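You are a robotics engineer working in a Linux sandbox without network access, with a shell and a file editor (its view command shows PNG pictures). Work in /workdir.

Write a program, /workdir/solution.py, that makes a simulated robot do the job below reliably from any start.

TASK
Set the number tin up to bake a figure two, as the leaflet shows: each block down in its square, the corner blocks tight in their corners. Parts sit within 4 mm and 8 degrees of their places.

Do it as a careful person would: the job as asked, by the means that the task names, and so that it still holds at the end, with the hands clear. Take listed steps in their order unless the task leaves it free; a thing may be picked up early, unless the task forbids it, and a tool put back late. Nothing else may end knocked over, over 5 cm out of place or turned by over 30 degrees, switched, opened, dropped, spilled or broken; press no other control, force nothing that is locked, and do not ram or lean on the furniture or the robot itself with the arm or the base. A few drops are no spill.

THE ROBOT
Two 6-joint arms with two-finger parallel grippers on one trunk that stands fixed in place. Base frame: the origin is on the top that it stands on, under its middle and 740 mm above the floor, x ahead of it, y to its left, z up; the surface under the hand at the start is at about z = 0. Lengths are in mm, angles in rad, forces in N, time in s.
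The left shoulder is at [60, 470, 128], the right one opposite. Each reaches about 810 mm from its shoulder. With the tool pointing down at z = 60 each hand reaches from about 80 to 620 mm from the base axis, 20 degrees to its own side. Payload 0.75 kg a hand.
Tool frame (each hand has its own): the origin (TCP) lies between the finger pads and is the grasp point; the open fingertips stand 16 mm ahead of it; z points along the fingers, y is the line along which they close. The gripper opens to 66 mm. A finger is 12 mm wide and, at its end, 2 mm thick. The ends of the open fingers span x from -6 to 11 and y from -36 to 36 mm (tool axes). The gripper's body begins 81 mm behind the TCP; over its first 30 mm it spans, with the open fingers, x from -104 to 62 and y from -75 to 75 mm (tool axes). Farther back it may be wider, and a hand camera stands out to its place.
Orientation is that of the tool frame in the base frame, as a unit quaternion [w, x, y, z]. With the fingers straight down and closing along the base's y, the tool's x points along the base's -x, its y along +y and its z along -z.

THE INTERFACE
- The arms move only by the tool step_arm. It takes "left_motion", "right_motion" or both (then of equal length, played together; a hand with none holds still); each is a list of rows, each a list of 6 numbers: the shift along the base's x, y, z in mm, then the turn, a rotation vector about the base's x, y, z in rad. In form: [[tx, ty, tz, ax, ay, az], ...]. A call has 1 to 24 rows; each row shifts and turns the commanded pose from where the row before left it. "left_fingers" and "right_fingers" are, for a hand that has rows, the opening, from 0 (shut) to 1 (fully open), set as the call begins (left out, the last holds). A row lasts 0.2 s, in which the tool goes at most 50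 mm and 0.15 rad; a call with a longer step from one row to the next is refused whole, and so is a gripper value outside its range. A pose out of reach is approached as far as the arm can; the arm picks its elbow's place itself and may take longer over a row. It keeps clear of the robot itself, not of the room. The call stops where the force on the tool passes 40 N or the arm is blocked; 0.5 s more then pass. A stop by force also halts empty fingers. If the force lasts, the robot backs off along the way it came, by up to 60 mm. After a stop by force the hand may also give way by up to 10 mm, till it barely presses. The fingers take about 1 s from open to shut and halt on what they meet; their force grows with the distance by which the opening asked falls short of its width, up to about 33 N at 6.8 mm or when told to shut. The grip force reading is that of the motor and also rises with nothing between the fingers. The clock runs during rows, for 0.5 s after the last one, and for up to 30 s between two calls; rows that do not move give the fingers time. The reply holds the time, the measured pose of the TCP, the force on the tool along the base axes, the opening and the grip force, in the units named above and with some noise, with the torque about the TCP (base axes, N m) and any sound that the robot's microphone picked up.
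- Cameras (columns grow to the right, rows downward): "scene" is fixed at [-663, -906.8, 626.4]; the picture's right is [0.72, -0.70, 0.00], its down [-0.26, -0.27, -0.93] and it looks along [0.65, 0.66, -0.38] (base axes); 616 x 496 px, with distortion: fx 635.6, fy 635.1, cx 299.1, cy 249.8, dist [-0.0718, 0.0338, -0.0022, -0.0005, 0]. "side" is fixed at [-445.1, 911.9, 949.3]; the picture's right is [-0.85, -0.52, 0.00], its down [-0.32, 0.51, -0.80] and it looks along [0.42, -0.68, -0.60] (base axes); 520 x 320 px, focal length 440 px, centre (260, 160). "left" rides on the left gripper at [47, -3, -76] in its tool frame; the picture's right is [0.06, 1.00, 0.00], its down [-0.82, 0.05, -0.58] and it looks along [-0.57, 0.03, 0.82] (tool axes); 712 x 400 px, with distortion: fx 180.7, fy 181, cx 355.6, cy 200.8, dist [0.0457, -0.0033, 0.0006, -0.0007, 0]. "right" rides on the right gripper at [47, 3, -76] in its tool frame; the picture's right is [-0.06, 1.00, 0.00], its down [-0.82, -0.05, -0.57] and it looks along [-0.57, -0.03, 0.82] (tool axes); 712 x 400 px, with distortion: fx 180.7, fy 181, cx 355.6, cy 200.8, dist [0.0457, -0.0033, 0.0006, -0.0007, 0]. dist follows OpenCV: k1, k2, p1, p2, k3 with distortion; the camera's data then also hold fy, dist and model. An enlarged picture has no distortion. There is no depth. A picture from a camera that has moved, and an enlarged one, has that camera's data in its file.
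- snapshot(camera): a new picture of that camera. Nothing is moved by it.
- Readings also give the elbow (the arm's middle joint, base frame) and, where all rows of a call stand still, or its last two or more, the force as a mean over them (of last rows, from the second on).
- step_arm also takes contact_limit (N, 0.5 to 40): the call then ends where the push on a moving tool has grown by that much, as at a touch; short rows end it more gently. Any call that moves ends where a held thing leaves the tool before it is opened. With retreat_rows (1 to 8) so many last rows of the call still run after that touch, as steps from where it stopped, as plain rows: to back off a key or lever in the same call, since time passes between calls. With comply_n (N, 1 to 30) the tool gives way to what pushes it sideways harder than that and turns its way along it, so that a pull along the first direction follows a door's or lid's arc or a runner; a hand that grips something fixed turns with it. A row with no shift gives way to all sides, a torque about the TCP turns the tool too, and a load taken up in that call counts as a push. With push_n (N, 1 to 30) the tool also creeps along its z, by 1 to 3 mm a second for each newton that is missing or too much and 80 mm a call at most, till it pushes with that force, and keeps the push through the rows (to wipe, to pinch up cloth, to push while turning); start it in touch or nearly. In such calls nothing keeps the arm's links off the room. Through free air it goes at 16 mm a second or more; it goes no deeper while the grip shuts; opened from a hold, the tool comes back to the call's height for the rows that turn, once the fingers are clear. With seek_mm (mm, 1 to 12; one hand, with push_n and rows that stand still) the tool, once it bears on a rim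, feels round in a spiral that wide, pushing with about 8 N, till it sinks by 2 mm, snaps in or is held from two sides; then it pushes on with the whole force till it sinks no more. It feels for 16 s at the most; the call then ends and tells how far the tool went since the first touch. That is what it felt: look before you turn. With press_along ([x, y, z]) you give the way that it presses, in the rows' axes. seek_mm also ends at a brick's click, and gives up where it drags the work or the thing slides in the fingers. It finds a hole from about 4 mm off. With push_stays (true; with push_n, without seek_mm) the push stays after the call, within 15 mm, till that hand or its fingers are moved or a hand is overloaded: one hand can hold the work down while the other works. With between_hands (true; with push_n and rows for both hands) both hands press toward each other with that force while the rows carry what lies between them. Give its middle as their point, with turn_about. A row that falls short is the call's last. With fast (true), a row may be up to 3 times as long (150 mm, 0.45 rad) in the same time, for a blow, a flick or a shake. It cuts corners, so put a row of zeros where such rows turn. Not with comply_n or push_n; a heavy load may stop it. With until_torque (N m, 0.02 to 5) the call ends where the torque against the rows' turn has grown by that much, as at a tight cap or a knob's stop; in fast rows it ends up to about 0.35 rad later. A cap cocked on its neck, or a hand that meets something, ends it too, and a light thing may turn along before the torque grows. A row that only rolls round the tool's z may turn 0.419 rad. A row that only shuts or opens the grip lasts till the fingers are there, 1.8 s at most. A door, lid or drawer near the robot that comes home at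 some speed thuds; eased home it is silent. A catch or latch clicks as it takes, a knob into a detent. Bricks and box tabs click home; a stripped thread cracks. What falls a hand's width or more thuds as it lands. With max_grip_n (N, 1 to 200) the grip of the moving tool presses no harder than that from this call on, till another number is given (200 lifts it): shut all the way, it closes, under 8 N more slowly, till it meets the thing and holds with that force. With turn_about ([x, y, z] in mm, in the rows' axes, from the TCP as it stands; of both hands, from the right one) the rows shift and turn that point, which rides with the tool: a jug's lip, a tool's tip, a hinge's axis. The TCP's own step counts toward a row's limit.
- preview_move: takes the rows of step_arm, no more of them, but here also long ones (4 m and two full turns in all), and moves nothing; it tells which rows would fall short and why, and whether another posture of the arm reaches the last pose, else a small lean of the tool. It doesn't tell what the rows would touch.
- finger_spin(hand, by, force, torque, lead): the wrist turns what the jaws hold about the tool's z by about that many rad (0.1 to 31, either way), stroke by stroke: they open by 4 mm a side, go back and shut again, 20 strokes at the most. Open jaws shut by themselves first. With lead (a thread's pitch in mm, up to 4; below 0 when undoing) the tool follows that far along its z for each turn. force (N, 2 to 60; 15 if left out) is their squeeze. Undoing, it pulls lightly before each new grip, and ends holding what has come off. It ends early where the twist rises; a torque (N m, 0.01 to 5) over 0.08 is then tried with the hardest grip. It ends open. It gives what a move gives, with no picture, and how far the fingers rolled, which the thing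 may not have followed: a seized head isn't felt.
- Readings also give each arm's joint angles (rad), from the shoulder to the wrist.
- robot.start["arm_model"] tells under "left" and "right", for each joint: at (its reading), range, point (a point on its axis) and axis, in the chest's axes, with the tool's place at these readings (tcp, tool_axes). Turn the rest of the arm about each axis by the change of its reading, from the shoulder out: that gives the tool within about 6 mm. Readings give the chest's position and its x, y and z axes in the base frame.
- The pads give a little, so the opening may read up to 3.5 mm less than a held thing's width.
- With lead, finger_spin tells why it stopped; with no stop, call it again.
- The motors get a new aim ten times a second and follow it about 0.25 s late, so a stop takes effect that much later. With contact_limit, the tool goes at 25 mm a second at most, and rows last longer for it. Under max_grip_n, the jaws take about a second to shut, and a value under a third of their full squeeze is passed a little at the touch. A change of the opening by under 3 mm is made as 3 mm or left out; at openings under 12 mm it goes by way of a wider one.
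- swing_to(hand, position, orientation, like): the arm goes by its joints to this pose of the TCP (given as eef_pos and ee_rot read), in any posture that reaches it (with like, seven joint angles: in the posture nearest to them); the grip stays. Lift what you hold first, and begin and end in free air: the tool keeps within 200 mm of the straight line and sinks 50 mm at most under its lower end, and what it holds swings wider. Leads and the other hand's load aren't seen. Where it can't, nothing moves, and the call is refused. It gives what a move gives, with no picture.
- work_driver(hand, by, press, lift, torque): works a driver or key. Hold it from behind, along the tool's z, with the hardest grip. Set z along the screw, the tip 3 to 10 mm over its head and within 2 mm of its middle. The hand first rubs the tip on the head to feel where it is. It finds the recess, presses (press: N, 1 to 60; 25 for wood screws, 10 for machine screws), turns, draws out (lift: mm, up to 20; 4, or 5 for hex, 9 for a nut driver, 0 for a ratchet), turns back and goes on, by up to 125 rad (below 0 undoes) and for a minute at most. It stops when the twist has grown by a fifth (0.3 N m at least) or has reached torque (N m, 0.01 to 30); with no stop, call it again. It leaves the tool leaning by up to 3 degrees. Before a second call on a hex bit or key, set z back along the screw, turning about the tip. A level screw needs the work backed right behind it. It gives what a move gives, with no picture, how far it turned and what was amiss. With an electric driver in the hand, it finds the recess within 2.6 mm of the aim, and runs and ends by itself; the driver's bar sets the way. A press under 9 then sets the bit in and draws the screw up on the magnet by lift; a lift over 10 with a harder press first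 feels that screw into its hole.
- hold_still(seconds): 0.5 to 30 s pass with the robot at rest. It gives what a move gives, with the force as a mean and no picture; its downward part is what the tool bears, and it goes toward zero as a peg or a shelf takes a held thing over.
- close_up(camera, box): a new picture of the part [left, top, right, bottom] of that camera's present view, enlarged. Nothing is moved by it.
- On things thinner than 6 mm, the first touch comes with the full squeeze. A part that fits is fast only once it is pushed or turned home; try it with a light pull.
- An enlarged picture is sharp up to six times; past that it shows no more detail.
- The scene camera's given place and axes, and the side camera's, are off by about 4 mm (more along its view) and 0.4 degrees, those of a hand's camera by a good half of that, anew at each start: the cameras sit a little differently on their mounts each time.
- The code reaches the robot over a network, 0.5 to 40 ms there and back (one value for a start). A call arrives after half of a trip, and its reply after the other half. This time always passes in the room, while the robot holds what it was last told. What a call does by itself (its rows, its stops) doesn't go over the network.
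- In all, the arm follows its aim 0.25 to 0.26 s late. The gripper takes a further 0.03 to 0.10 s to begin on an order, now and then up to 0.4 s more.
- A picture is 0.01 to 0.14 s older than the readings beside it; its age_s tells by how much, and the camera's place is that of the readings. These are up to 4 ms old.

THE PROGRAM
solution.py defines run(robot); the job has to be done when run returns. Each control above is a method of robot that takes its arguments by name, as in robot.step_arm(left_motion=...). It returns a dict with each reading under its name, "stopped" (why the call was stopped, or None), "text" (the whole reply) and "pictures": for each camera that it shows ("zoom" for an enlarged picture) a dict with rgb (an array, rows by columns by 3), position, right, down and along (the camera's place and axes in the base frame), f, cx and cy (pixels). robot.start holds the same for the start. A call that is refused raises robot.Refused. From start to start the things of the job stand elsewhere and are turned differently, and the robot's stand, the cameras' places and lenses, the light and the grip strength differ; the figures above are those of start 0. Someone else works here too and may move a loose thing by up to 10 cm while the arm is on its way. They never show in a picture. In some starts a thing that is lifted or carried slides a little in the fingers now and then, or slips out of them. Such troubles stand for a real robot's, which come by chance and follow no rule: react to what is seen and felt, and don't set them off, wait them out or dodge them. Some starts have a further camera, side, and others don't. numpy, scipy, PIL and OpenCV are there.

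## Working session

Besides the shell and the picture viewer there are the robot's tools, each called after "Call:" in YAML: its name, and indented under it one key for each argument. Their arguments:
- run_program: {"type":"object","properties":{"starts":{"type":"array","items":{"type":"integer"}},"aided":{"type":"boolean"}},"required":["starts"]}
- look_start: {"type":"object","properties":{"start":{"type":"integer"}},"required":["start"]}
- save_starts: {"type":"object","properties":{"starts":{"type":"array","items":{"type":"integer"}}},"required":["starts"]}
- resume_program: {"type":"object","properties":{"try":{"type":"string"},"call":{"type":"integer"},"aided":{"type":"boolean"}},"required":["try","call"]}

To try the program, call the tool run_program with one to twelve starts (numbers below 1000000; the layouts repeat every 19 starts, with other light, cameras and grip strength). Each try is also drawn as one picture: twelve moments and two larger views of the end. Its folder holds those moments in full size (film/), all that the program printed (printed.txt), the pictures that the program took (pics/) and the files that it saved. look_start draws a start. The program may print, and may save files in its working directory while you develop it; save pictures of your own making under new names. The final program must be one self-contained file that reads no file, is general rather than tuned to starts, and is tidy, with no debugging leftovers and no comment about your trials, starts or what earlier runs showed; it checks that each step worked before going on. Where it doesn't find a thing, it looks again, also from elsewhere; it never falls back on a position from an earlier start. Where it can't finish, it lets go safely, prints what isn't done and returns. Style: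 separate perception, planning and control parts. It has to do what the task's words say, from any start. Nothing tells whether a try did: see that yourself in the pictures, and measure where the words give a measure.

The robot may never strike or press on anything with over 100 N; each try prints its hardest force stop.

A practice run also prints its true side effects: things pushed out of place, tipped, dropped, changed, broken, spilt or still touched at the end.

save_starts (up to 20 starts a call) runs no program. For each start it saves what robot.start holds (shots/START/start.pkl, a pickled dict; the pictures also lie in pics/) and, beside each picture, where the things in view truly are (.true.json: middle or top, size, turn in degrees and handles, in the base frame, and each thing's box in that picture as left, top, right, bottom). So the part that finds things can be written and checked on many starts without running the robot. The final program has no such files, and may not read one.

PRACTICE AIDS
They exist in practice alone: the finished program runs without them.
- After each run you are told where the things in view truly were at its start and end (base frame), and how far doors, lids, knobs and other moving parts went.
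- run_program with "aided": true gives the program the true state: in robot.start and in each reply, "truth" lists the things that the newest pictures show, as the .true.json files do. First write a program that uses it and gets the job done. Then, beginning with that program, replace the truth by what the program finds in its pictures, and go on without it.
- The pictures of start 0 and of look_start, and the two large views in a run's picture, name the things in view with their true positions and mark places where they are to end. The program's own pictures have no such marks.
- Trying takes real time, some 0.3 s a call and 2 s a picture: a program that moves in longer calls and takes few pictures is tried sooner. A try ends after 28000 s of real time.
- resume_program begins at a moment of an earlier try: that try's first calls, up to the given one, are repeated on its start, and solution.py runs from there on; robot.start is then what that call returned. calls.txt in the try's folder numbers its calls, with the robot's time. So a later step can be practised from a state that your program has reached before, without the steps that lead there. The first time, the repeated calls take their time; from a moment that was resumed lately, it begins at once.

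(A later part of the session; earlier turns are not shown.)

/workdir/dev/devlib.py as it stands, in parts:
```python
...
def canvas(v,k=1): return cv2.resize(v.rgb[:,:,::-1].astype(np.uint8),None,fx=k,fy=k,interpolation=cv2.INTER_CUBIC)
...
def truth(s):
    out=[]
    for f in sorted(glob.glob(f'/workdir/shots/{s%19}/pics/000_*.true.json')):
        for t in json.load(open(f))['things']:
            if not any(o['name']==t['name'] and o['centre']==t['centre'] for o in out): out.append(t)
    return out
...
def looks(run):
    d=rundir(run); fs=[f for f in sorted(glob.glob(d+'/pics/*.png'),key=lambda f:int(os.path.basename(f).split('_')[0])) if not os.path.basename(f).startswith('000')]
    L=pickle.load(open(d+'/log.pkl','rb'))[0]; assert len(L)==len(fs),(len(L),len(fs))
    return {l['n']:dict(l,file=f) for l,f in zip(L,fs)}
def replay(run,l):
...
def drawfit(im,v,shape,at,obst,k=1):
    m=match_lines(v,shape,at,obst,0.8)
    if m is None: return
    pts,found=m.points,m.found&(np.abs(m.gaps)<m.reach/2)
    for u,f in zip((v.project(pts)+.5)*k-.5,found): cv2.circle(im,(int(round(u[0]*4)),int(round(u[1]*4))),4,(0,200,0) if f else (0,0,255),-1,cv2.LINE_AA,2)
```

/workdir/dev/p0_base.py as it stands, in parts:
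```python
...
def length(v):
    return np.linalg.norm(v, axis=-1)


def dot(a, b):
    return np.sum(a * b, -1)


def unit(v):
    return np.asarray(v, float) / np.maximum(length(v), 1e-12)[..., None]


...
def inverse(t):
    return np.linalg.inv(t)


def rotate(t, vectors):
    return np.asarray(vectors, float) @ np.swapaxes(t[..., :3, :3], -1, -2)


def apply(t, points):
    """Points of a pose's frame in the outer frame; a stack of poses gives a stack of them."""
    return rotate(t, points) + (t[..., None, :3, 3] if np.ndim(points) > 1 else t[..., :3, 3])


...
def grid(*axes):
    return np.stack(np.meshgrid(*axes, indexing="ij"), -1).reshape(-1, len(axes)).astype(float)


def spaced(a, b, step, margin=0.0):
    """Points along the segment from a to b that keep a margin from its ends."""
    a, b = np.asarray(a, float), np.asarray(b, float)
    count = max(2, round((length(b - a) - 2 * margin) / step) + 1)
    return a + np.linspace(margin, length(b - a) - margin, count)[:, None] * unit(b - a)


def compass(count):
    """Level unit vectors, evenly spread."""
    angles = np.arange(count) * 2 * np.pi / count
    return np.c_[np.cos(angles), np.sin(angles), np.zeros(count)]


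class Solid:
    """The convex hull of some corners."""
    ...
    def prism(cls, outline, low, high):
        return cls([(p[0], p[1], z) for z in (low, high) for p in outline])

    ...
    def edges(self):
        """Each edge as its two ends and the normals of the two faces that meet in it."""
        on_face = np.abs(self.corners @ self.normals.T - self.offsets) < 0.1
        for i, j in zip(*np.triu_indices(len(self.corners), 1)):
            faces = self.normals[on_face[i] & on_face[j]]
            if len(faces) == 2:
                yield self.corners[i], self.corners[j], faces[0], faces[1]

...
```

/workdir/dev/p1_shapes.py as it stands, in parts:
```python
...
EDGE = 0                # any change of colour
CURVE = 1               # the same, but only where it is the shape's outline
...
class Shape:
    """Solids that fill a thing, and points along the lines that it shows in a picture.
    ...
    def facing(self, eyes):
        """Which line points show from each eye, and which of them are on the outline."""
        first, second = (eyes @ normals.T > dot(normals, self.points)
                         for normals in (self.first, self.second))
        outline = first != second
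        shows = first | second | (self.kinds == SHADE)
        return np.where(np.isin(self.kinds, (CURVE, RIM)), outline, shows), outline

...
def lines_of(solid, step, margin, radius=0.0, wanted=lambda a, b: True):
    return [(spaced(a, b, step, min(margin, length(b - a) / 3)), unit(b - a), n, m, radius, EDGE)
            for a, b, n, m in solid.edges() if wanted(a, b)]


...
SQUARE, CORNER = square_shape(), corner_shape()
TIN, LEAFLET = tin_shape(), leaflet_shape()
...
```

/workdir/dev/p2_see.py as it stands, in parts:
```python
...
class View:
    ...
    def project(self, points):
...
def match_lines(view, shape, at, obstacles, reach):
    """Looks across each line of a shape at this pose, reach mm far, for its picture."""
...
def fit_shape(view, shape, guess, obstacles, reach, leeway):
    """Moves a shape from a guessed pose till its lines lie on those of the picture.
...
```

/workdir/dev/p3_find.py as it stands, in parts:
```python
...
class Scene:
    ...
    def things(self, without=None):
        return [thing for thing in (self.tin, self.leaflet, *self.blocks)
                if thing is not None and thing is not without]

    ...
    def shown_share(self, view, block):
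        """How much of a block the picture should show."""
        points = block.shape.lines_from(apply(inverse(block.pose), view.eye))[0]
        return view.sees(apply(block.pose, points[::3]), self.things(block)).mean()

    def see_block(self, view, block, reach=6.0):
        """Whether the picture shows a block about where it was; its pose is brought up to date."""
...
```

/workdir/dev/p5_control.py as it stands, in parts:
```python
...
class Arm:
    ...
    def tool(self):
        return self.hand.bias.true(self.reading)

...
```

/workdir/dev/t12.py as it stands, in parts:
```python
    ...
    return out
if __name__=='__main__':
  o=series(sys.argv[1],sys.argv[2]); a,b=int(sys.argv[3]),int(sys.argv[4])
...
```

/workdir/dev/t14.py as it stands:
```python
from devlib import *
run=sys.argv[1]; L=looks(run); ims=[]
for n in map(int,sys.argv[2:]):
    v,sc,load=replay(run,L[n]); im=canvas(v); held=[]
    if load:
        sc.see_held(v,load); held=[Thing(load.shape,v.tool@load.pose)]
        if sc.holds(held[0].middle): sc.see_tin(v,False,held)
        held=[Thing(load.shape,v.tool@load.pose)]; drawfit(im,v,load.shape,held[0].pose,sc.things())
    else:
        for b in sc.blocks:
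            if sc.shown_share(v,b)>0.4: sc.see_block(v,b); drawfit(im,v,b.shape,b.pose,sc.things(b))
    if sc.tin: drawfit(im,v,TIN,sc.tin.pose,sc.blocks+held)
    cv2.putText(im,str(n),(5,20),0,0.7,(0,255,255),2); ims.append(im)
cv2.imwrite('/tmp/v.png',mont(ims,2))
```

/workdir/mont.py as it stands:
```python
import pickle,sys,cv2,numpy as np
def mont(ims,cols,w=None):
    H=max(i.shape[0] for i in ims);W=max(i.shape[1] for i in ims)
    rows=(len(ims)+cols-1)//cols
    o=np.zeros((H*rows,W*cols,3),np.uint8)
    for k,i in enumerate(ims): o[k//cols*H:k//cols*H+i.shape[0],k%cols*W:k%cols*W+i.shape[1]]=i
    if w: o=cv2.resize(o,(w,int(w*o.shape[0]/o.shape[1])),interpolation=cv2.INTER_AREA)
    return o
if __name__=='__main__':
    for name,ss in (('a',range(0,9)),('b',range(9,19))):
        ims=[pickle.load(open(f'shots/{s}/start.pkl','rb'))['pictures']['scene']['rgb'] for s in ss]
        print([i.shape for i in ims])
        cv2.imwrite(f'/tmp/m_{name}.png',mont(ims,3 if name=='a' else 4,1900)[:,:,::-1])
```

Call:
run_program:
  starts: [12,7]
  aided: true

```text
start 12: the program ran to its end; ended at 276 s after 193 calls; force stops 0; side effects: nt square1 is still touched; picture: runs/012_start12/film.png
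truly, at the start (base frame, mm): number tin middle [268.0, 9.0, 25.0], turned -90.0 degrees; square tin block middle [219.0, 355.0, 41.0], turned 69.0 degrees; square tin block middle [195.0, 255.0, 41.0], turned 14.0 degrees; square tin block middle [300.0, 314.0, 41.0], turned 145.0 degrees; square tin block middle [317.0, 157.0, 41.0], turned 34.0 degrees; corner tin block middle [183.0, -158.0, 41.0], turned 177.0 degrees; corner tin block middle [188.0, -334.0, 33.0], turned 78.0 degrees; corner tin block middle [384.0, -167.0, 41.0], turned -85.0 degrees; corner tin block middle [377.0, -307.0, 41.0], turned -85.0 degrees; number tin leaflet middle [525.0, 8.0, 133.0], turned -90.0 degrees; corner block board middle [280.0, -205.0, 4.0], turned -90.0 degrees; square block board middle [266.0, 254.0, 4.0], turned -103.0 degrees
truly, at the end (base frame, mm): number tin middle [246.0, 14.0, 25.0], turned -90.0 degrees; square tin block middle [298.0, 66.0, 37.0], turned -89.0 degrees; square tin block middle [296.0, 13.0, 39.0], turned -180.0 degrees; square tin block middle [195.0, -39.0, 37.0], turned 90.0 degrees; square tin block middle [195.0, 13.0, 37.0], turned -90.0 degrees; corner tin block middle [344.0, 60.0, 39.0], turned 110.0 degrees; corner tin block middle [188.0, -334.0, 33.0], turned 78.0 degrees; corner tin block middle [384.0, -167.0, 41.0], turned -85.0 degrees; corner tin block middle [377.0, -307.0, 41.0], turned -85.0 degrees; number tin leaflet middle [525.0, 8.0, 133.0], turned -90.0 degrees; corner block board middle [280.0, -205.0, 4.0], turned -90.0 degrees; square block board middle [266.0, 254.0, 4.0], turned -103.0 degrees
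TROUBLE the held block is not to be seen
calls 193 looks 72 real s 414

start 7: the program ran to its end; ended at 13 s after 7 calls; force stops 0; side effects: none; picture: runs/012_start7/film.png
truly, at the start (base frame, mm): number tin middle [325.0, 75.0, 25.0], turned -90.0 degrees; square tin block middle [316.0, 411.0, 41.0], turned -113.0 degrees; square tin block middle [256.0, 278.0, 41.0], turned -27.0 degrees; square tin block middle [399.0, 340.0, 41.0], turned -7.0 degrees; square tin block middle [367.0, 215.0, 39.0], turned -112.0 degrees; corner tin block middle [240.0, -56.0, 41.0], turned 96.0 degrees; corner tin block middle [300.0, -237.0, 41.0], turned -76.0 degrees; corner tin block middle [367.0, -63.0, 41.0], turned 24.0 degrees; corner tin block middle [420.0, -225.0, 41.0], turned -104.0 degrees; corner block board middle [330.0, -155.0, 4.0], turned -90.0 degrees; number tin leaflet middle [575.0, 96.0, 133.0], turned -91.0 degrees; square block board middle [325.0, 327.0, 4.0], turned -92.0 degrees
truly, at the end (base frame, mm): number tin middle [325.0, 75.0, 25.0], turned -90.0 degrees; square tin block middle [316.0, 411.0, 41.0], turned -113.0 degrees; square tin block middle [256.0, 278.0, 41.0], turned -27.0 degrees; square tin block middle [399.0, 340.0, 41.0], turned -7.0 degrees; square tin block middle [367.0, 215.0, 39.0], turned -112.0 degrees; corner tin block middle [240.0, -56.0, 41.0], turned 96.0 degrees; corner tin block middle [300.0, -237.0, 41.0], turned -76.0 degrees; corner tin block middle [367.0, -63.0, 41.0], turned 24.0 degrees; corner tin block middle [420.0, -225.0, 41.0], turned -104.0 degrees; corner block board middle [330.0, -155.0, 4.0], turned -90.0 degrees; square block board middle [325.0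, 327.0, 4.0], turned -92.0 degrees; number tin leaflet middle [575.0, 96.0, 133.0], turned -91.0 degrees
Traceback (most recent call last):
  File "solution.py", line 1671, in run
    JOB=Job(robot); JOB.run()
                    ~~~~~~~^^
  File "solution.py", line 1620, in run
    self.survey(self.arms[hand])
    ~~~~~~~~~~~^^^^^^^^^^^^^^^^^
  File "solution.py", line 1480, in survey
    view = self.look_at(arm, scene.tin.pose[:3, 3] + 230 * X + 40 * out, 400, 285, -X, None)
  File "solution.py", line 1465, in look_at
    raise Trouble(f"the {arm.side} hand cannot get a view of {np.round(target)}")
<run_path>.Trouble: the right hand cannot get a view of [554.  29.   0.]

calls 7 looks 3 real s 19
```

```bash
cd /workdir/runs/012_start12; grep -v '^      \|pic' log.txt | sed 's/force.*//' ; tail -32 log.txt
```

```text
leaflet (array([421.,   7.,   2.]), 76, np.float64(0.7897780889913868))
upper left square: left cost 0.3 width 15.0 tilt 0 from [221. 363.  36.]
   grasp miss [0.7 1.7 0. ]
   width 13.7
   high: off aim [  9.  -5. -12.] [-0.1 -2.   0.4]; off place [ 9. -9. 78.] 
   rim: off aim [ 3.7 -4.3  1.3] [-1.2 -0.   0.9]; off place [ 3.7 -8.3 57.3] 
   low: off aim [-0.7 -0.5 -0.6] [0.1 0.1 0.1]; off place [-0.7 -4.5 11.4] 
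   over: off aim [ 4.1 -0.3  7. ] [ 3.1 -5.9 -0.2]; off place [ 4.1 -0.3 14. ] 
   settled [-0.1 -0.5 -0.5]
   pressed [-0.2 -3.3  4.9]
   down: off aim [-3.6 -1.3 -0.7] [-0.9  4.   0.1]; off place [-3.6 -1.3 -0.7] 
   opened [-3.9 -1.1  0.6] [-2.4  3.6 -0.1]
   again: off aim [-5.  0. -4.] [-1.6  4.7 -0.1]; off place [-5.  0.  3.] 
   settled [-0.4  0.1  1.3]
   pressed [-0.   1.1 -1.3]
   down: off aim [-0.8  1.5 -1. ] [0.6 0.5 0.7]; off place [-0.8  1.5 -1. ] 
   opened [-0.5  0.1 -1.3] [-0.7  0.2  0.1]
   released [ 0.  -0.1 -2.8] [-1.3  0.  -0.2]
upper middle square: left cost 0.2 width 15.0 tilt 0 from [194. 262.  34.]
   grasp miss [ 0.2  0.6 -0.2]
   width 13.7
   high: off aim [ -1.4  -4.  -11.1] [ 1.4 -0.8  0.7]; off place [-1.4 -8.  78.9] 
   rim: off aim [ 3.9 -2.3 -0.2] [-0.5 -1.4  0.3]; off place [ 3.9 -6.3 55.8] 
   low: off aim [-0.  -0.5  3.4] [-0.1  0.1  0.8]; off place [-0.  -4.5 15.4] 
   over: off aim [ 0.   0.9 -0.1] [0.  0.3 0.6]; off place [0.  0.9 6.9] 
   settled [-0.2 -0.1 -0.2]
   pressed [-0.2  0.1 -0.3]
   down: off aim [-0.  -0.3 -0.4] [-0.6 -0.3 -0. ]; off place [-0.  -0.3 -0.4] 
   opened [ 0.1 -0.2 -0.8] [-0.2  0.3 -0.1]
   released [ 0.  -0.1 -1. ] [0.  0.4 0. ]
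lower right square: left cost 0.3 width 15.0 tilt 0 from [305. 314.  39.]
   grasp miss [0.4 0.9 1.2]
   width 13.7
   high: off aim [-16.7   6.5 -10.4] [ 2.5 -0.   0.7]; off place [-16.7  10.5  79.6] 
   rim: off aim [ 1.9 -0.5  0.6] [ 0.2 -0.1  0.2]; off place [ 1.9  3.5 56.6] 
   low: off aim [-0.4  1.6 -2.3] [0.2 0.1 0.1]; off place [-0.4  5.6  9.7] 
   over: off aim [-0.7  0.7 -1. ] [ 0.2 -0.2 -0.3]; off place [-0.7  0.7  6. ] 
   settled [-0.1 -0.   0.3]
   pressed [-0.1  0.6 -1.4]
   down: off aim [-0.4  0.2 -1.9] [0.  0.2 0.1]; off place [-0.4  0.2 -1.9] 
   opened [-0.1  0.5 -0.5] [-0.  -0.3  0.5]
   released [-0.1  0.3 -0.9] [-0.2 -0.3  0.6]
lower middle square: left cost 0.2 width 15.0 tilt 0 from [324. 153.  34.]
   grasp miss [ 2.5  0.6 -0.7]
   grasp miss [ 1.1 -2.5 -1.5]
   grasp miss [ 1.1 -0.  -0.1]
   width 13.7
   high: off aim [ 4.4 -7.3 -5.6] [-1.1  1.9 -0.7]; off place [ 4.4 -3.3 84.4] 
   rim: off aim [ 0.9 -3.4  1.4] [-0.9 -0.1  0.6]; off place [ 0.9  0.6 57.4] 
   low: off aim [0.4 1.6 0.1] [-0.2 -0.5 -0.5]; off place [ 0.4  5.6 12.1] 
   over: off aim [-2.3  1.3 -1.6] [ 0.5  1.4 -0.1]; off place [-2.3  1.3  5.4] 
   settled [ 0.3 -1.5  1.6]
   pressed [ 0.3  0.1 -0.4]
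   down: off aim [ 2.   0.1 -0.8] [-0.2 -1.8  2.1]; off place [ 2.   0.1 -0.8] 
   opened [1.4 0.1 0.4] [-0.  -3.7  1.4]
   again: off aim [ 1.4  1.  -4. ] [-1.3 -2.2  0. ]; off place [1.4 1.  3. ] 
   settled [ 0.  -0.4  2.1]
   pressed [ 2.2 -1.8  0.6]
   down: off aim [ 2.1 -0.9  0.6] [ 0.9 -0.2  2.3]; off place [ 2.1 -0.9  0.6] 
   opened [ 0.2 -0.4 -0.8] [-0.1  0.4 -0.4]
   released [ 0.   0.2 -0.1] [ 0.3  0.2 -0. ]
top left corner: right cost 7.2 width 15.0 tilt 20 from [ 196. -146.   31.]
   grasp miss [ 0.4  0.4 -2.3]
   grasp miss [2.7 0.3 3.1]
   grasp miss [-1.1  1.3 -1.3]
   width 12.9
   high: off aim [  8.8  -0.  -17.3] [-3.8 -0.  -5.2]; off place [ -4.5 -13.4  72.7] 
   rim: off aim [1.2 1.3 2.6] [ 1.1 -1.7 -1.4]; off place [-12.2 -12.   58.6] 
   low: off aim [31.5 26.6 -8.8] [ 14.7 -15.9   4.7]; off place [18.2 13.2  3.2] 
   over: off aim [-15.3 -25.4   6.4] [  9.8  -3.6 -19.6]; off place [-15.8 -25.9  13.4] 
   settled [-25.4 -71.3  -8.7]
   pressed [-24.4 -68.   -3.8]
   down: off aim [-28.1  -9.6  17.4] [62.6  2.3  3.7]; off place [-28.1  -9.6  17.4] 
   opened [-28.1  -9.6  17.4] [62.6  2.3  3.7]
TROUBLE the held block is not to be seen
   width 12.9
    [pic 170]
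      held worth 0.66 hits 74 moved [-0.8 -0.8  1.7] [0.6 1.  1.2]
    [pic 172]
      held worth 0.69 hits 77 moved [0.7 0.1 0.1] [-0.3  2.   0.1]
      tin far=True hits 69 support 0.99 moved [-8.  -5.6  1.1] [1.8 1.5 4.8]
   high: off aim [  8.8  -0.  -17.3] [-3.8 -0.  -5.2]; off place [ -4.5 -13.4  72.7] force [-4.5, -8.7, -2.8]
    [pic 174]
      held worth 0.66 hits 73 moved [-0.5 -0.3 -0.5] [ 0.8 -1.9  0.4]
      tin far=False hits 52 support 0.82 moved [ 0.4 -0.7  0.1] [-0.1  0.2  0.8]
   rim: off aim [1.2 1.3 2.6] [ 1.1 -1.7 -1.4]; off place [-12.2 -12.   58.6] force [5.0, 9.5, 0.6]
    [pic 179]
      held worth 0.63 hits 57 moved [-30.5  -1.7  23.7] [ -0.6 -21.2  -5. ]
      tin far=False hits 47 support 0.62 moved [-2.8 -0.8  1.5] [-0.   0.   0.3]
   low: off aim [31.5 26.6 -8.8] [ 14.7 -15.9   4.7]; off place [18.2 13.2  3.2] force [0.8, 0.9, 1.6]
    [pic 182]
      held worth 0.64 hits 54 moved [ -4.3   2.8 -15.7] [  0.7 -11.2  20.2]
      tin far=False hits 78 support 0.63 moved [ 0.9  4.5 -1.3] [-0.2 -0.6 -2.2]
   over: off aim [-15.3 -25.4   6.4] [  9.8  -3.6 -19.6]; off place [-15.8 -25.9  13.4] force [-0.3, -3.3, -0.7]
   settled [-25.4 -71.3  -8.7]
   pressed [-24.4 -68.   -3.8]
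    [pic 188]
      held worth 0.57 hits 25 moved [-55.5   2.5 -32.9] [  1.5 -61.2  -8. ]
      tin far=False hits 123 support 0.93 moved [0.  2.8 0.5] [-0.7 -0.7 -0.4]
   down: off aim [-28.1  -9.6  17.4] [62.6  2.3  3.7]; off place [-28.1  -9.6  17.4] force [5.4, -5.8, 17.5]
    [pic 190]
      tin far=False hits 23 support 0.16 moved [-1.5 -0.7 -0.2] [-0.1 -0.   0.7]
      corner at [352.  37.  41.] worth -1.53 hits 13 moved [-2.7  5.7  2.4] [ 7.   0.1 -0.3]
   opened [-28.1  -9.6  17.4] [62.6  2.3  3.7]
    [pic 193]
      held worth -1.97 hits 15 moved [ -2.   -1.7 -25.7] [  1.4 -39.7   6. ]
TROUBLE the held block is not to be seen
```

View /workdir/runs/012_start12/film.png

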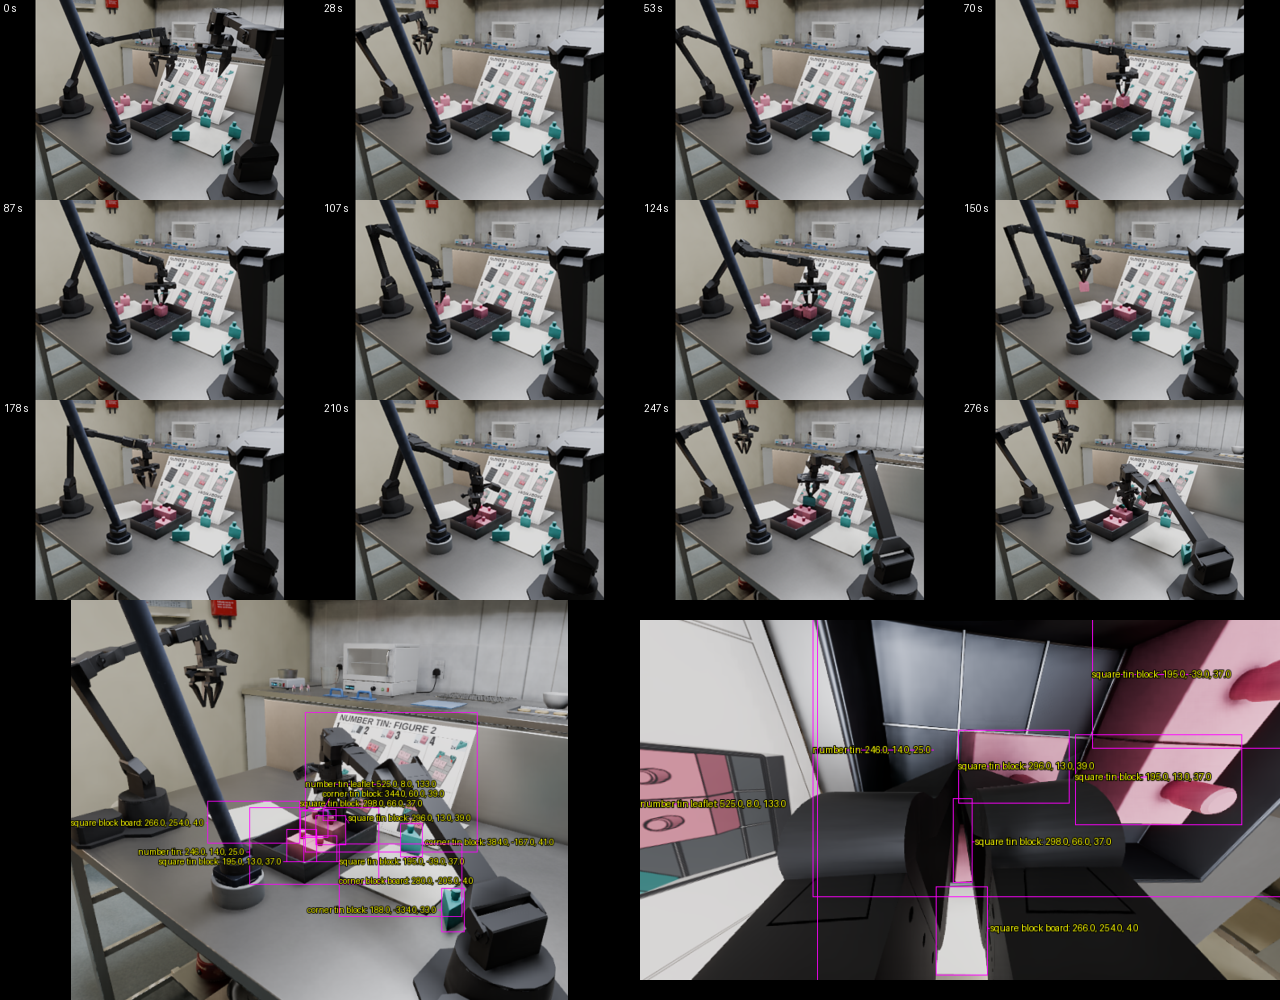

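```bash
cd /workdir/dev; python t14.py 12 170 172 174 179 182 188
```

```text
      held worth 0.66 hits 74 moved [-0.8 -0.8  1.7] [0.6 1.  1.2]
      held worth 0.69 hits 77 moved [0.7 0.1 0.1] [-0.3  2.   0.1]
      tin far=False hits 22 support 0.33 moved [-1.4 -0.6 -1.3] [-0.   0.   1.8]
      held worth 0.66 hits 73 moved [-0.5 -0.3 -0.5] [ 0.8 -1.9  0.4]
      tin far=False hits 52 support 0.82 moved [ 0.4 -0.7  0.1] [-0.1  0.2  0.8]
      held worth 0.63 hits 57 moved [-30.5  -1.7  23.7] [ -0.6 -21.2  -5. ]
      tin far=False hits 47 support 0.62 moved [-2.8 -0.8  1.5] [-0.   0.   0.3]
      held worth 0.64 hits 54 moved [ -4.3   2.8 -15.7] [  0.7 -11.2  20.2]
      tin far=False hits 78 support 0.63 moved [ 0.9  4.5 -1.3] [-0.2 -0.6 -2.2]
      held worth 0.57 hits 25 moved [-55.5   2.5 -32.9] [  1.5 -61.2  -8. ]
      tin far=False hits 123 support 0.93 moved [0.  2.8 0.5] [-0.7 -0.7 -0.4]
```

View /tmp/v.png

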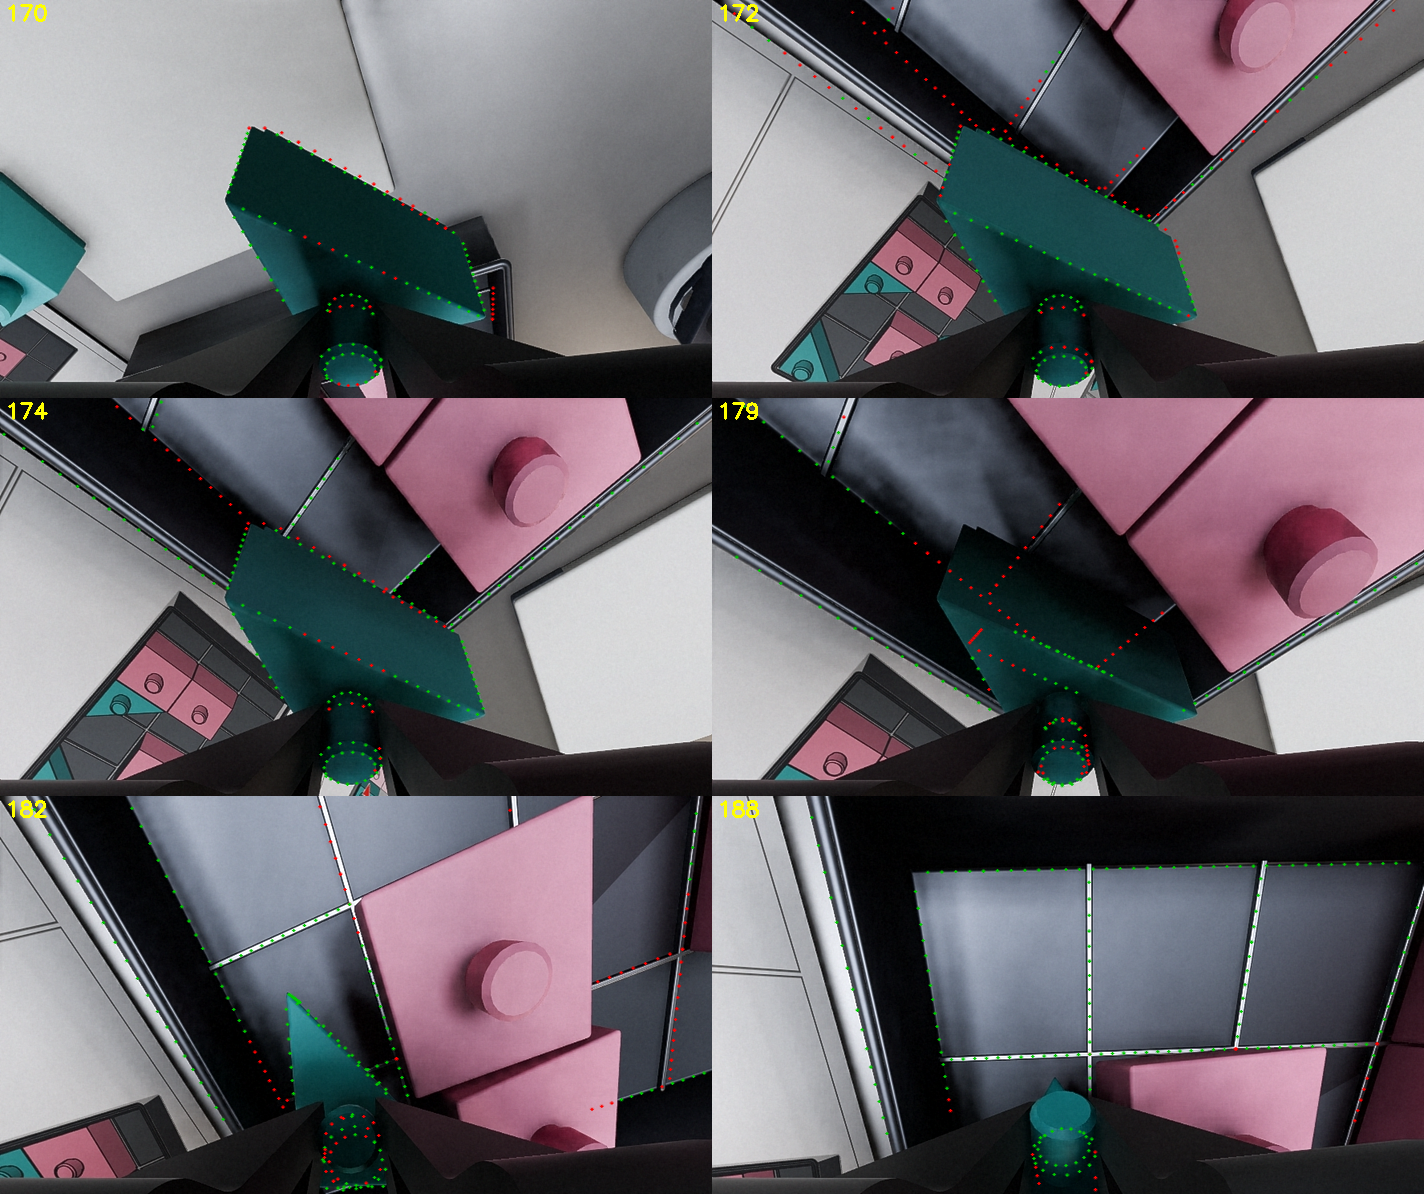

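```bash
cd /workdir/dev; ls -la --time-style=full-iso ../runs/012_start12/pics | sed -n '4,7p;$p'; ls -la --time-style=full-iso ../runs/012_start7/pics | tail -3; cat > t16.py <<'E'
from devlib import *
run=sys.argv[1]; L=looks(run); ims=[]
for n in map(int,sys.argv[2:]):
    v,sc,load=replay(run,L[n]); k=3; im=canvas(v,k); im=(255*(im/255.)**0.5).astype(np.uint8)
    at=fit_shape(v,load.shape,v.tool@load.pose,sc.things(),3,[5,5,5,.1,.1,.1]).pose
    drawfit(im,v,load.shape,at,sc.things(),k); ims.append(im[110*k:400*k,210*k:510*k])
cv2.imwrite('/tmp/v.png',mont(ims,2))
E
python t16.py 12 174 179
```

```text
-rw-r--r-- 1 agent agent    272 1970-01-01 00:00:00.000000000 +0000 000_left.json
-rw-r--r-- 1 agent agent 321862 1970-01-01 00:00:00.000000000 +0000 000_left.png
-rw-r--r-- 1 agent agent    277 1970-01-01 00:00:00.000000000 +0000 000_right.json
-rw-r--r-- 1 agent agent 409322 1970-01-01 00:00:00.000000000 +0000 000_right.png
-rw-r--r-- 1 agent agent 391420 1970-01-01 00:00:00.000000000 +0000 224_zoom.png
-rw-r--r-- 1 agent agent 311476 1970-01-01 00:00:00.000000000 +0000 006_zoom.png
-rw-r--r-- 1 agent agent    195 1970-01-01 00:00:00.000000000 +0000 009_zoom.json
-rw-r--r-- 1 agent agent 339526 1970-01-01 00:00:00.000000000 +0000 009_zoom.png
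```

View /tmp/v.png

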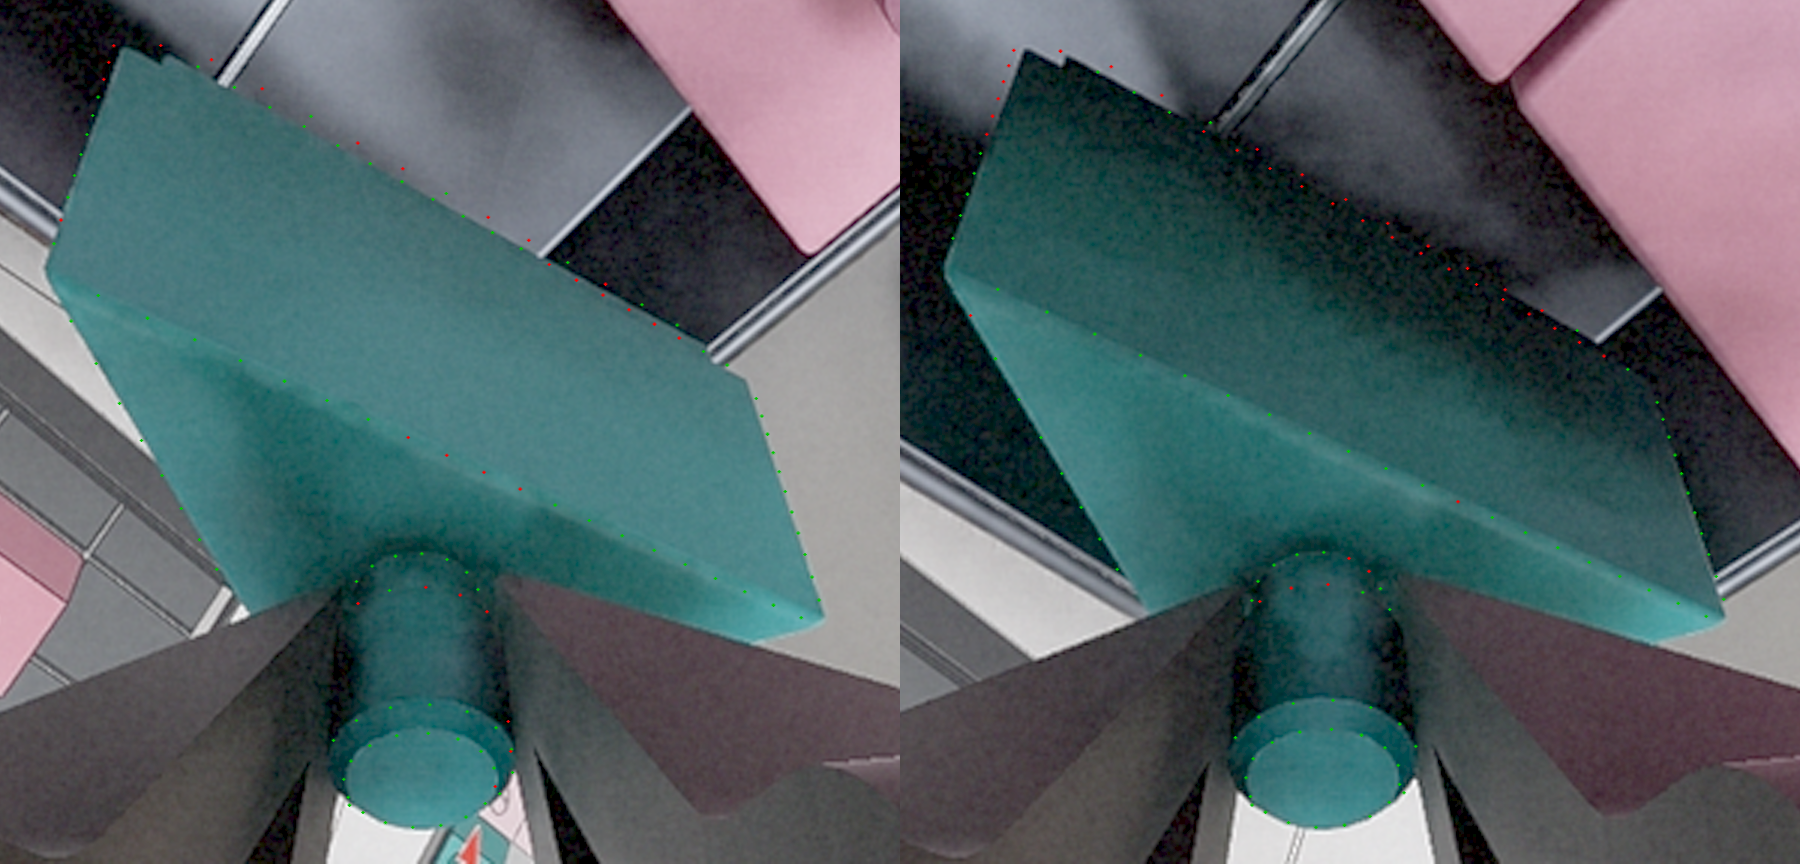

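```bash
cd /workdir/dev; python - <<'E'
from devlib import *
for t in truth(12): print(t) if t['name'] in('number tin',) or t['centre'][0] in (219,183) else None
E
cat > cal.py <<'E'
from devlib import *
def allpts(sh,eye):
    shows,outline=sh.facing(eye); middle=sh.first+sh.second
    axis=sh.points-(sh.radii/(1+dot(sh.first,sh.second)))[:,None]*middle
    g=unit(np.cross(axis-eye,sh.tangents)); g*=np.sign(dot(g,middle))[:,None]
    return axis+sh.radii[:,None]*np.where(outline[:,None],g,unit(middle))
def calibrate(make,th,items,prior,rounds=4,reach=1.2):
    names=list(th); th0=dict(th)
    for r in range(rounds):
        sh=make(th); H=np.diag([1/prior[n]**2 for n in names]); g=-H@np.array([th[n]-th0[n] for n in names]); res=[]; sup=[]
        alts=[]
        for n in names:
            for e in (0.02,-0.02):
                a=make(dict(th,**{n:th[n]+e}))
                if a.points.shape==sh.points.shape and np.abs(a.points-sh.points).max()<0.5: alts.append((a,e)); break
            else: raise Exception(n)
        for it in items:
            v,at,ob=it; f=fit_shape(v,sh,at,ob,2.5,[4,4,4,.08,.08,.08]); at=it[1]=f.pose; sup.append(f.support)
            m=match_lines(v,sh,at,ob,reach)
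            if m is None or f.support<0.55: continue
            eye=apply(inverse(at),v.eye); P=allpts(sh,eye); idx=np.argmin(length(apply(at,P)[None]-m.points[:,None]),1)
            px=v.project(m.points); pull=np.stack([dot(v.project(m.points+0.1*a)-px,m.across) for a in np.eye(3)],-1)/0.1
            A=np.c_[pull,np.cross(m.points-m.points.mean(0),pull)]
            B=np.stack([dot(rotate(at,(allpts(a,eye)-P)[idx]/e),pull) for a,e in alts],-1)
            w=m.found*m.weights/((m.reach/4)**2+m.gaps**2)/2
            AA=A.T@(A*w[:,None])+np.diag([1e-2]*3+[10]*3); AB=A.T@(B*w[:,None]); K=np.linalg.solve(AA,AB)
            H+=B.T@(B*w[:,None])-AB.T@K; g+=B.T@(w*m.gaps)-K.T@(A.T@(w*m.gaps)); res+=list((m.gaps/length(pull))[m.found])
        d=np.linalg.solve(H,g)*1.5
        print(r,len(items),'sup %.3f mad %.3f'%(np.mean(sup),np.median(np.abs(res))),{n:round(th[n],2) for n in names})
        th={n:th[n]+x for n,x in zip(names,d)}
    print('sd',dict(zip(names,np.sqrt(np.diag(np.linalg.inv(H))).round(2).tolist())))
    return th
def block_items(runs,shape,near=170):
    out=[]
    for run,last in runs:
        for n,l in looks(run).items():
            if n>last or l['white'] is None: continue
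            v,sc,load=replay(run,l)
            if load and load.shape is shape: out.append([v,v.tool@load.pose,[t for t in sc.things() if t.shape is not TIN or True]])
            if not load:
                for b in sc.blocks:
                    if b.shape is shape and length(b.middle-v.eye)<near and sc.shown_share(v,b)>0.6 and sc.see_block(v,b): out.append([v,b.pose,sc.things(b)])
    return out
E
cat > cal1.py <<'E'
from cal import *
import builtins,devlib
class B(BlockShape):
    def __init__(s,name,tint,outline,foot,knob,t):
        s.tint=tint; s.knob=np.array([*knob,0.])
        s.body=Solid.prism(outline,t['foot'],t['top']); foot,ring=Solid.prism(foot,t['bot'],t['foot']),compass(16)
        head=Solid.prism(s.knob+t['kr']*ring,t['k0'],t['k1']); neck=Solid.prism(s.knob+t['nr']*ring,t['top'],66)
        lines=lines_of(s.body,3.3,4,t['r'])+lines_of(foot,5,5,t['fr'],lambda a,b:a[2]==b[2]==t['bot'])
        around=np.cross(Z,ring)
        lines+=[(s.knob+t['tr']*ring+66*Z,around,Z,unit(ring+Z),0,EDGE),(s.knob+t['kr']*ring+t['k1']*Z,around,unit(ring+Z),ring,0,EDGE),
                (s.knob+t['kr']*ring+t['k0']*Z,around,-Z,ring,0,CURVE),(s.knob+t['nr']*ring+t['top']*Z,around,ring,ring,0,EDGE)]
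        lines+=[(spaced(a,b,3,1.5),Z,n,m,t['kr'],CURVE) for a,b,n,m in head.edges() if a[2]!=b[2]]
        Shape.__init__(s,[s.body,foot,head,neck],lines)
base=dict(half=25.5,fh=24,foot=6.4,top=46,bot=0,r=0.6,fr=0.6,kr=7.5,k0=52,k1=64.5,nr=5.75,tr=6)
def sq(t): c=grid((-1,1),(-1,1)); return B('s',1,t['half']*c,t['fh']*c,(0,0),t)
def co(t):
    h,f=t['half'],t['fh']; a,b=h+t['hyp'],f+t['fhyp']
    return B('c',-1,[(-h,-h),(a,-h),(-h,a)],[(-f,-f),(b,-f),(-f,b)],(t['kn'],t['kn']),t)
if __name__=='__main__':
    runs=[('010_start12',999),('012_start12',176)]
    devlib.print=lambda *a:None
    I=block_items(runs,SQUARE); prior={n:0.6 for n in base}; prior['half']=0.01
    calibrate(sq,base,I,prior,8)
    I=block_items(runs,CORNER,200); t=dict(base,hyp=0,fhyp=-2.1,kn=-10.45); prior={n:0.6 for n in t}; prior['half']=0.01; prior['top']=0.05
    calibrate(co,t,I,prior,8)
E
time python cal1.py
```

```text
{'name': 'number tin', 'centre': [268.0, 9.0, 25.0], 'size': [163.0, 267.0, 50.0], 'yaw': -90.0, 'tilt': 0, 'foot_top_z': [0.0, 50.0], 'box': [205, -4, 391, 169]}
{'name': 'square tin block', 'centre': [219.0, 355.0, 41.0], 'size': [51.0, 51.0, 66.0], 'yaw': 69.0, 'tilt': 0, 'foot_top_z': [8.0, 74.0], 'box': [605, -17, 745, 45]}
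{'name': 'corner tin block', 'centre': [183.0, -158.0, 41.0], 'size': [51.0, 51.0, 66.0], 'yaw': 177.0, 'tilt': 0, 'foot_top_z': [8.0, 74.0]}
0 96 sup 0.877 mad 0.137 {'half': 25.5, 'fh': 24, 'foot': 6.4, 'top': 46, 'bot': 0, 'r': 0.6, 'fr': 0.6, 'kr': 7.5, 'k0': 52, 'k1': 64.5, 'nr': 5.75, 'tr': 6}
1 96 sup 0.889 mad 0.133 {'half': np.float64(25.5), 'fh': np.float64(24.0), 'foot': np.float64(3.25), 'top': np.float64(44.9), 'bot': np.float64(0.0), 'r': np.float64(0.47), 'fr': np.float64(0.6), 'kr': np.float64(7.43), 'k0': np.float64(51.14), 'k1': np.float64(63.77), 'nr': np.float64(5.7), 'tr': np.float64(6.06)}
2 96 sup 0.888 mad 0.137 {'half': np.float64(25.49), 'fh': np.float64(24.0), 'foot': np.float64(3.78), 'top': np.float64(44.79), 'bot': np.float64(0.0), 'r': np.float64(0.63), 'fr': np.float64(0.6), 'kr': np.float64(7.4), 'k0': np.float64(51.07), 'k1': np.float64(63.78), 'nr': np.float64(5.64), 'tr': np.float64(6.08)}
3 96 sup 0.888 mad 0.136 {'half': np.float64(25.5), 'fh': np.float64(24.0), 'foot': np.float64(3.62), 'top': np.float64(44.72), 'bot': np.float64(0.0), 'r': np.float64(0.64), 'fr': np.float64(0.6), 'kr': np.float64(7.4), 'k0': np.float64(51.06), 'k1': np.float64(63.75), 'nr': np.float64(5.63), 'tr': np.float64(6.09)}
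4 96 sup 0.889 mad 0.137 {'half': np.float64(25.5), 'fh': np.float64(24.0), 'foot': np.float64(3.68), 'top': np.float64(44.71), 'bot': np.float64(0.0), 'r': np.float64(0.65), 'fr': np.float64(0.6), 'kr': np.float64(7.39), 'k0': np.float64(51.06), 'k1': np.float64(63.75), 'nr': np.float64(5.62), 'tr': np.float64(6.09)}
5 96 sup 0.889 mad 0.138 {'half': np.float64(25.5), 'fh': np.float64(24.0), 'foot': np.float64(3.61), 'top': np.float64(44.68), 'bot': np.float64(0.0), 'r': np.float64(0.67), 'fr': np.float64(0.6), 'kr': np.float64(7.39), 'k0': np.float64(51.05), 'k1': np.float64(63.75), 'nr': np.float64(5.62), 'tr': np.float64(6.1)}
6 96 sup 0.889 mad 0.137 {'half': np.float64(25.49), 'fh': np.float64(24.0), 'foot': np.float64(3.65), 'top': np.float64(44.69), 'bot': np.float64(0.0), 'r': np.float64(0.65), 'fr': np.float64(0.6), 'kr': np.float64(7.39), 'k0': np.float64(51.05), 'k1': np.float64(63.75), 'nr': np.float64(5.62), 'tr': np.float64(6.1)}
7 96 sup 0.889 mad 0.138 {'half': np.float64(25.5), 'fh': np.float64(24.0), 'foot': np.float64(3.61), 'top': np.float64(44.68), 'bot': np.float64(0.0), 'r': np.float64(0.66), 'fr': np.float64(0.6), 'kr': np.float64(7.39), 'k0': np.float64(51.05), 'k1': np.float64(63.75), 'nr': np.float64(5.62), 'tr': np.float64(6.1)}
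sd {'half': 0.01, 'fh': 0.6, 'foot': 0.44, 'top': 0.08, 'bot': 0.6, 'r': 0.11, 'fr': 0.6, 'kr': 0.02, 'k0': 0.1, 'k1': 0.06, 'nr': 0.03, 'tr': 0.02}
0 15 sup 0.852 mad 0.140 {'half': 25.5, 'fh': 24, 'foot': 6.4, 'top': 46, 'bot': 0, 'r': 0.6, 'fr': 0.6, 'kr': 7.5, 'k0': 52, 'k1': 64.5, 'nr': 5.75, 'tr': 6, 'hyp': 0, 'fhyp': -2.1, 'kn': -10.45}
1 15 sup 0.903 mad 0.103 {'half': np.float64(25.5), 'fh': np.float64(24.0), 'foot': np.float64(4.61), 'top': np.float64(46.01), 'bot': np.float64(0.32), 'r': np.float64(0.38), 'fr': np.float64(0.85), 'kr': np.float64(7.5), 'k0': np.float64(52.08), 'k1': np.float64(64.34), 'nr': np.float64(5.91), 'tr': np.float64(6.02), 'hyp': np.float64(-0.44), 'fhyp': np.float64(-2.61), 'kn': np.float64(-10.35)}
2 15 sup 0.902 mad 0.105 {'half': np.float64(25.5), 'fh': np.float64(24.0), 'foot': np.float64(4.89), 'top': np.float64(46.01), 'bot': np.float64(0.36), 'r': np.float64(0.37), 'fr': np.float64(0.88), 'kr': np.float64(7.51), 'k0': np.float64(52.0), 'k1': np.float64(64.33), 'nr': np.float64(5.88), 'tr': np.float64(6.02), 'hyp': np.float64(-0.49), 'fhyp': np.float64(-2.6), 'kn': np.float64(-10.35)}
3 15 sup 0.899 mad 0.105 {'half': np.float64(25.5), 'fh': np.float64(24.0), 'foot': np.float64(4.82), 'top': np.float64(46.01), 'bot': np.float64(0.35), 'r': np.float64(0.37), 'fr': np.float64(0.87), 'kr': np.float64(7.51), 'k0': np.float64(51.87), 'k1': np.float64(64.34), 'nr': np.float64(5.88), 'tr': np.float64(6.02), 'hyp': np.float64(-0.49), 'fhyp': np.float64(-2.61), 'kn': np.float64(-10.35)}
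4 15 sup 0.898 mad 0.104 {'half': np.float64(25.5), 'fh': np.float64(24.0), 'foot': np.float64(4.84), 'top': np.float64(46.01), 'bot': np.float64(0.36), 'r': np.float64(0.37), 'fr': np.float64(0.88), 'kr': np.float64(7.51), 'k0': np.float64(51.8), 'k1': np.float64(64.35), 'nr': np.float64(5.88), 'tr': np.float64(6.02), 'hyp': np.float64(-0.49), 'fhyp': np.float64(-2.61), 'kn': np.float64(-10.35)}
5 15 sup 0.900 mad 0.106 {'half': np.float64(25.5), 'fh': np.float64(24.0), 'foot': np.float64(4.84), 'top': np.float64(46.01), 'bot': np.float64(0.35), 'r': np.float64(0.37), 'fr': np.float64(0.87), 'kr': np.float64(7.51), 'k0': np.float64(51.75), 'k1': np.float64(64.34), 'nr': np.float64(5.88), 'tr': np.float64(6.02), 'hyp': np.float64(-0.49), 'fhyp': np.float64(-2.61), 'kn': np.float64(-10.36)}
6 15 sup 0.896 mad 0.104 {'half': np.float64(25.5), 'fh': np.float64(24.0), 'foot': np.float64(4.84), 'top': np.float64(46.01), 'bot': np.float64(0.35), 'r': np.float64(0.37), 'fr': np.float64(0.88), 'kr': np.float64(7.51), 'k0': np.float64(51.7), 'k1': np.float64(64.35), 'nr': np.float64(5.88), 'tr': np.float64(6.02), 'hyp': np.float64(-0.5), 'fhyp': np.float64(-2.61), 'kn': np.float64(-10.36)}
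7 15 sup 0.891 mad 0.105 {'half': np.float64(25.5), 'fh': np.float64(24.0), 'foot': np.float64(4.85), 'top': np.float64(46.01), 'bot': np.float64(0.35), 'r': np.float64(0.37), 'fr': np.float64(0.88), 'kr': np.float64(7.51), 'k0': np.float64(51.67), 'k1': np.float64(64.35), 'nr': np.float64(5.88), 'tr': np.float64(6.02), 'hyp': np.float64(-0.49), 'fhyp': np.float64(-2.62), 'kn': np.float64(-10.35)}
sd {'half': 0.01, 'fh': 0.6, 'foot': 0.39, 'top': 0.05, 'bot': 0.55, 'r': 0.11, 'fr': 0.57, 'kr': 0.07, 'k0': 0.2, 'k1': 0.12, 'nr': 0.13, 'tr': 0.07, 'hyp': 0.36, 'fhyp': 0.43, 'kn': 0.11}
real	0m18.889s
user	0m18.564s
sys	0m0.492s
```

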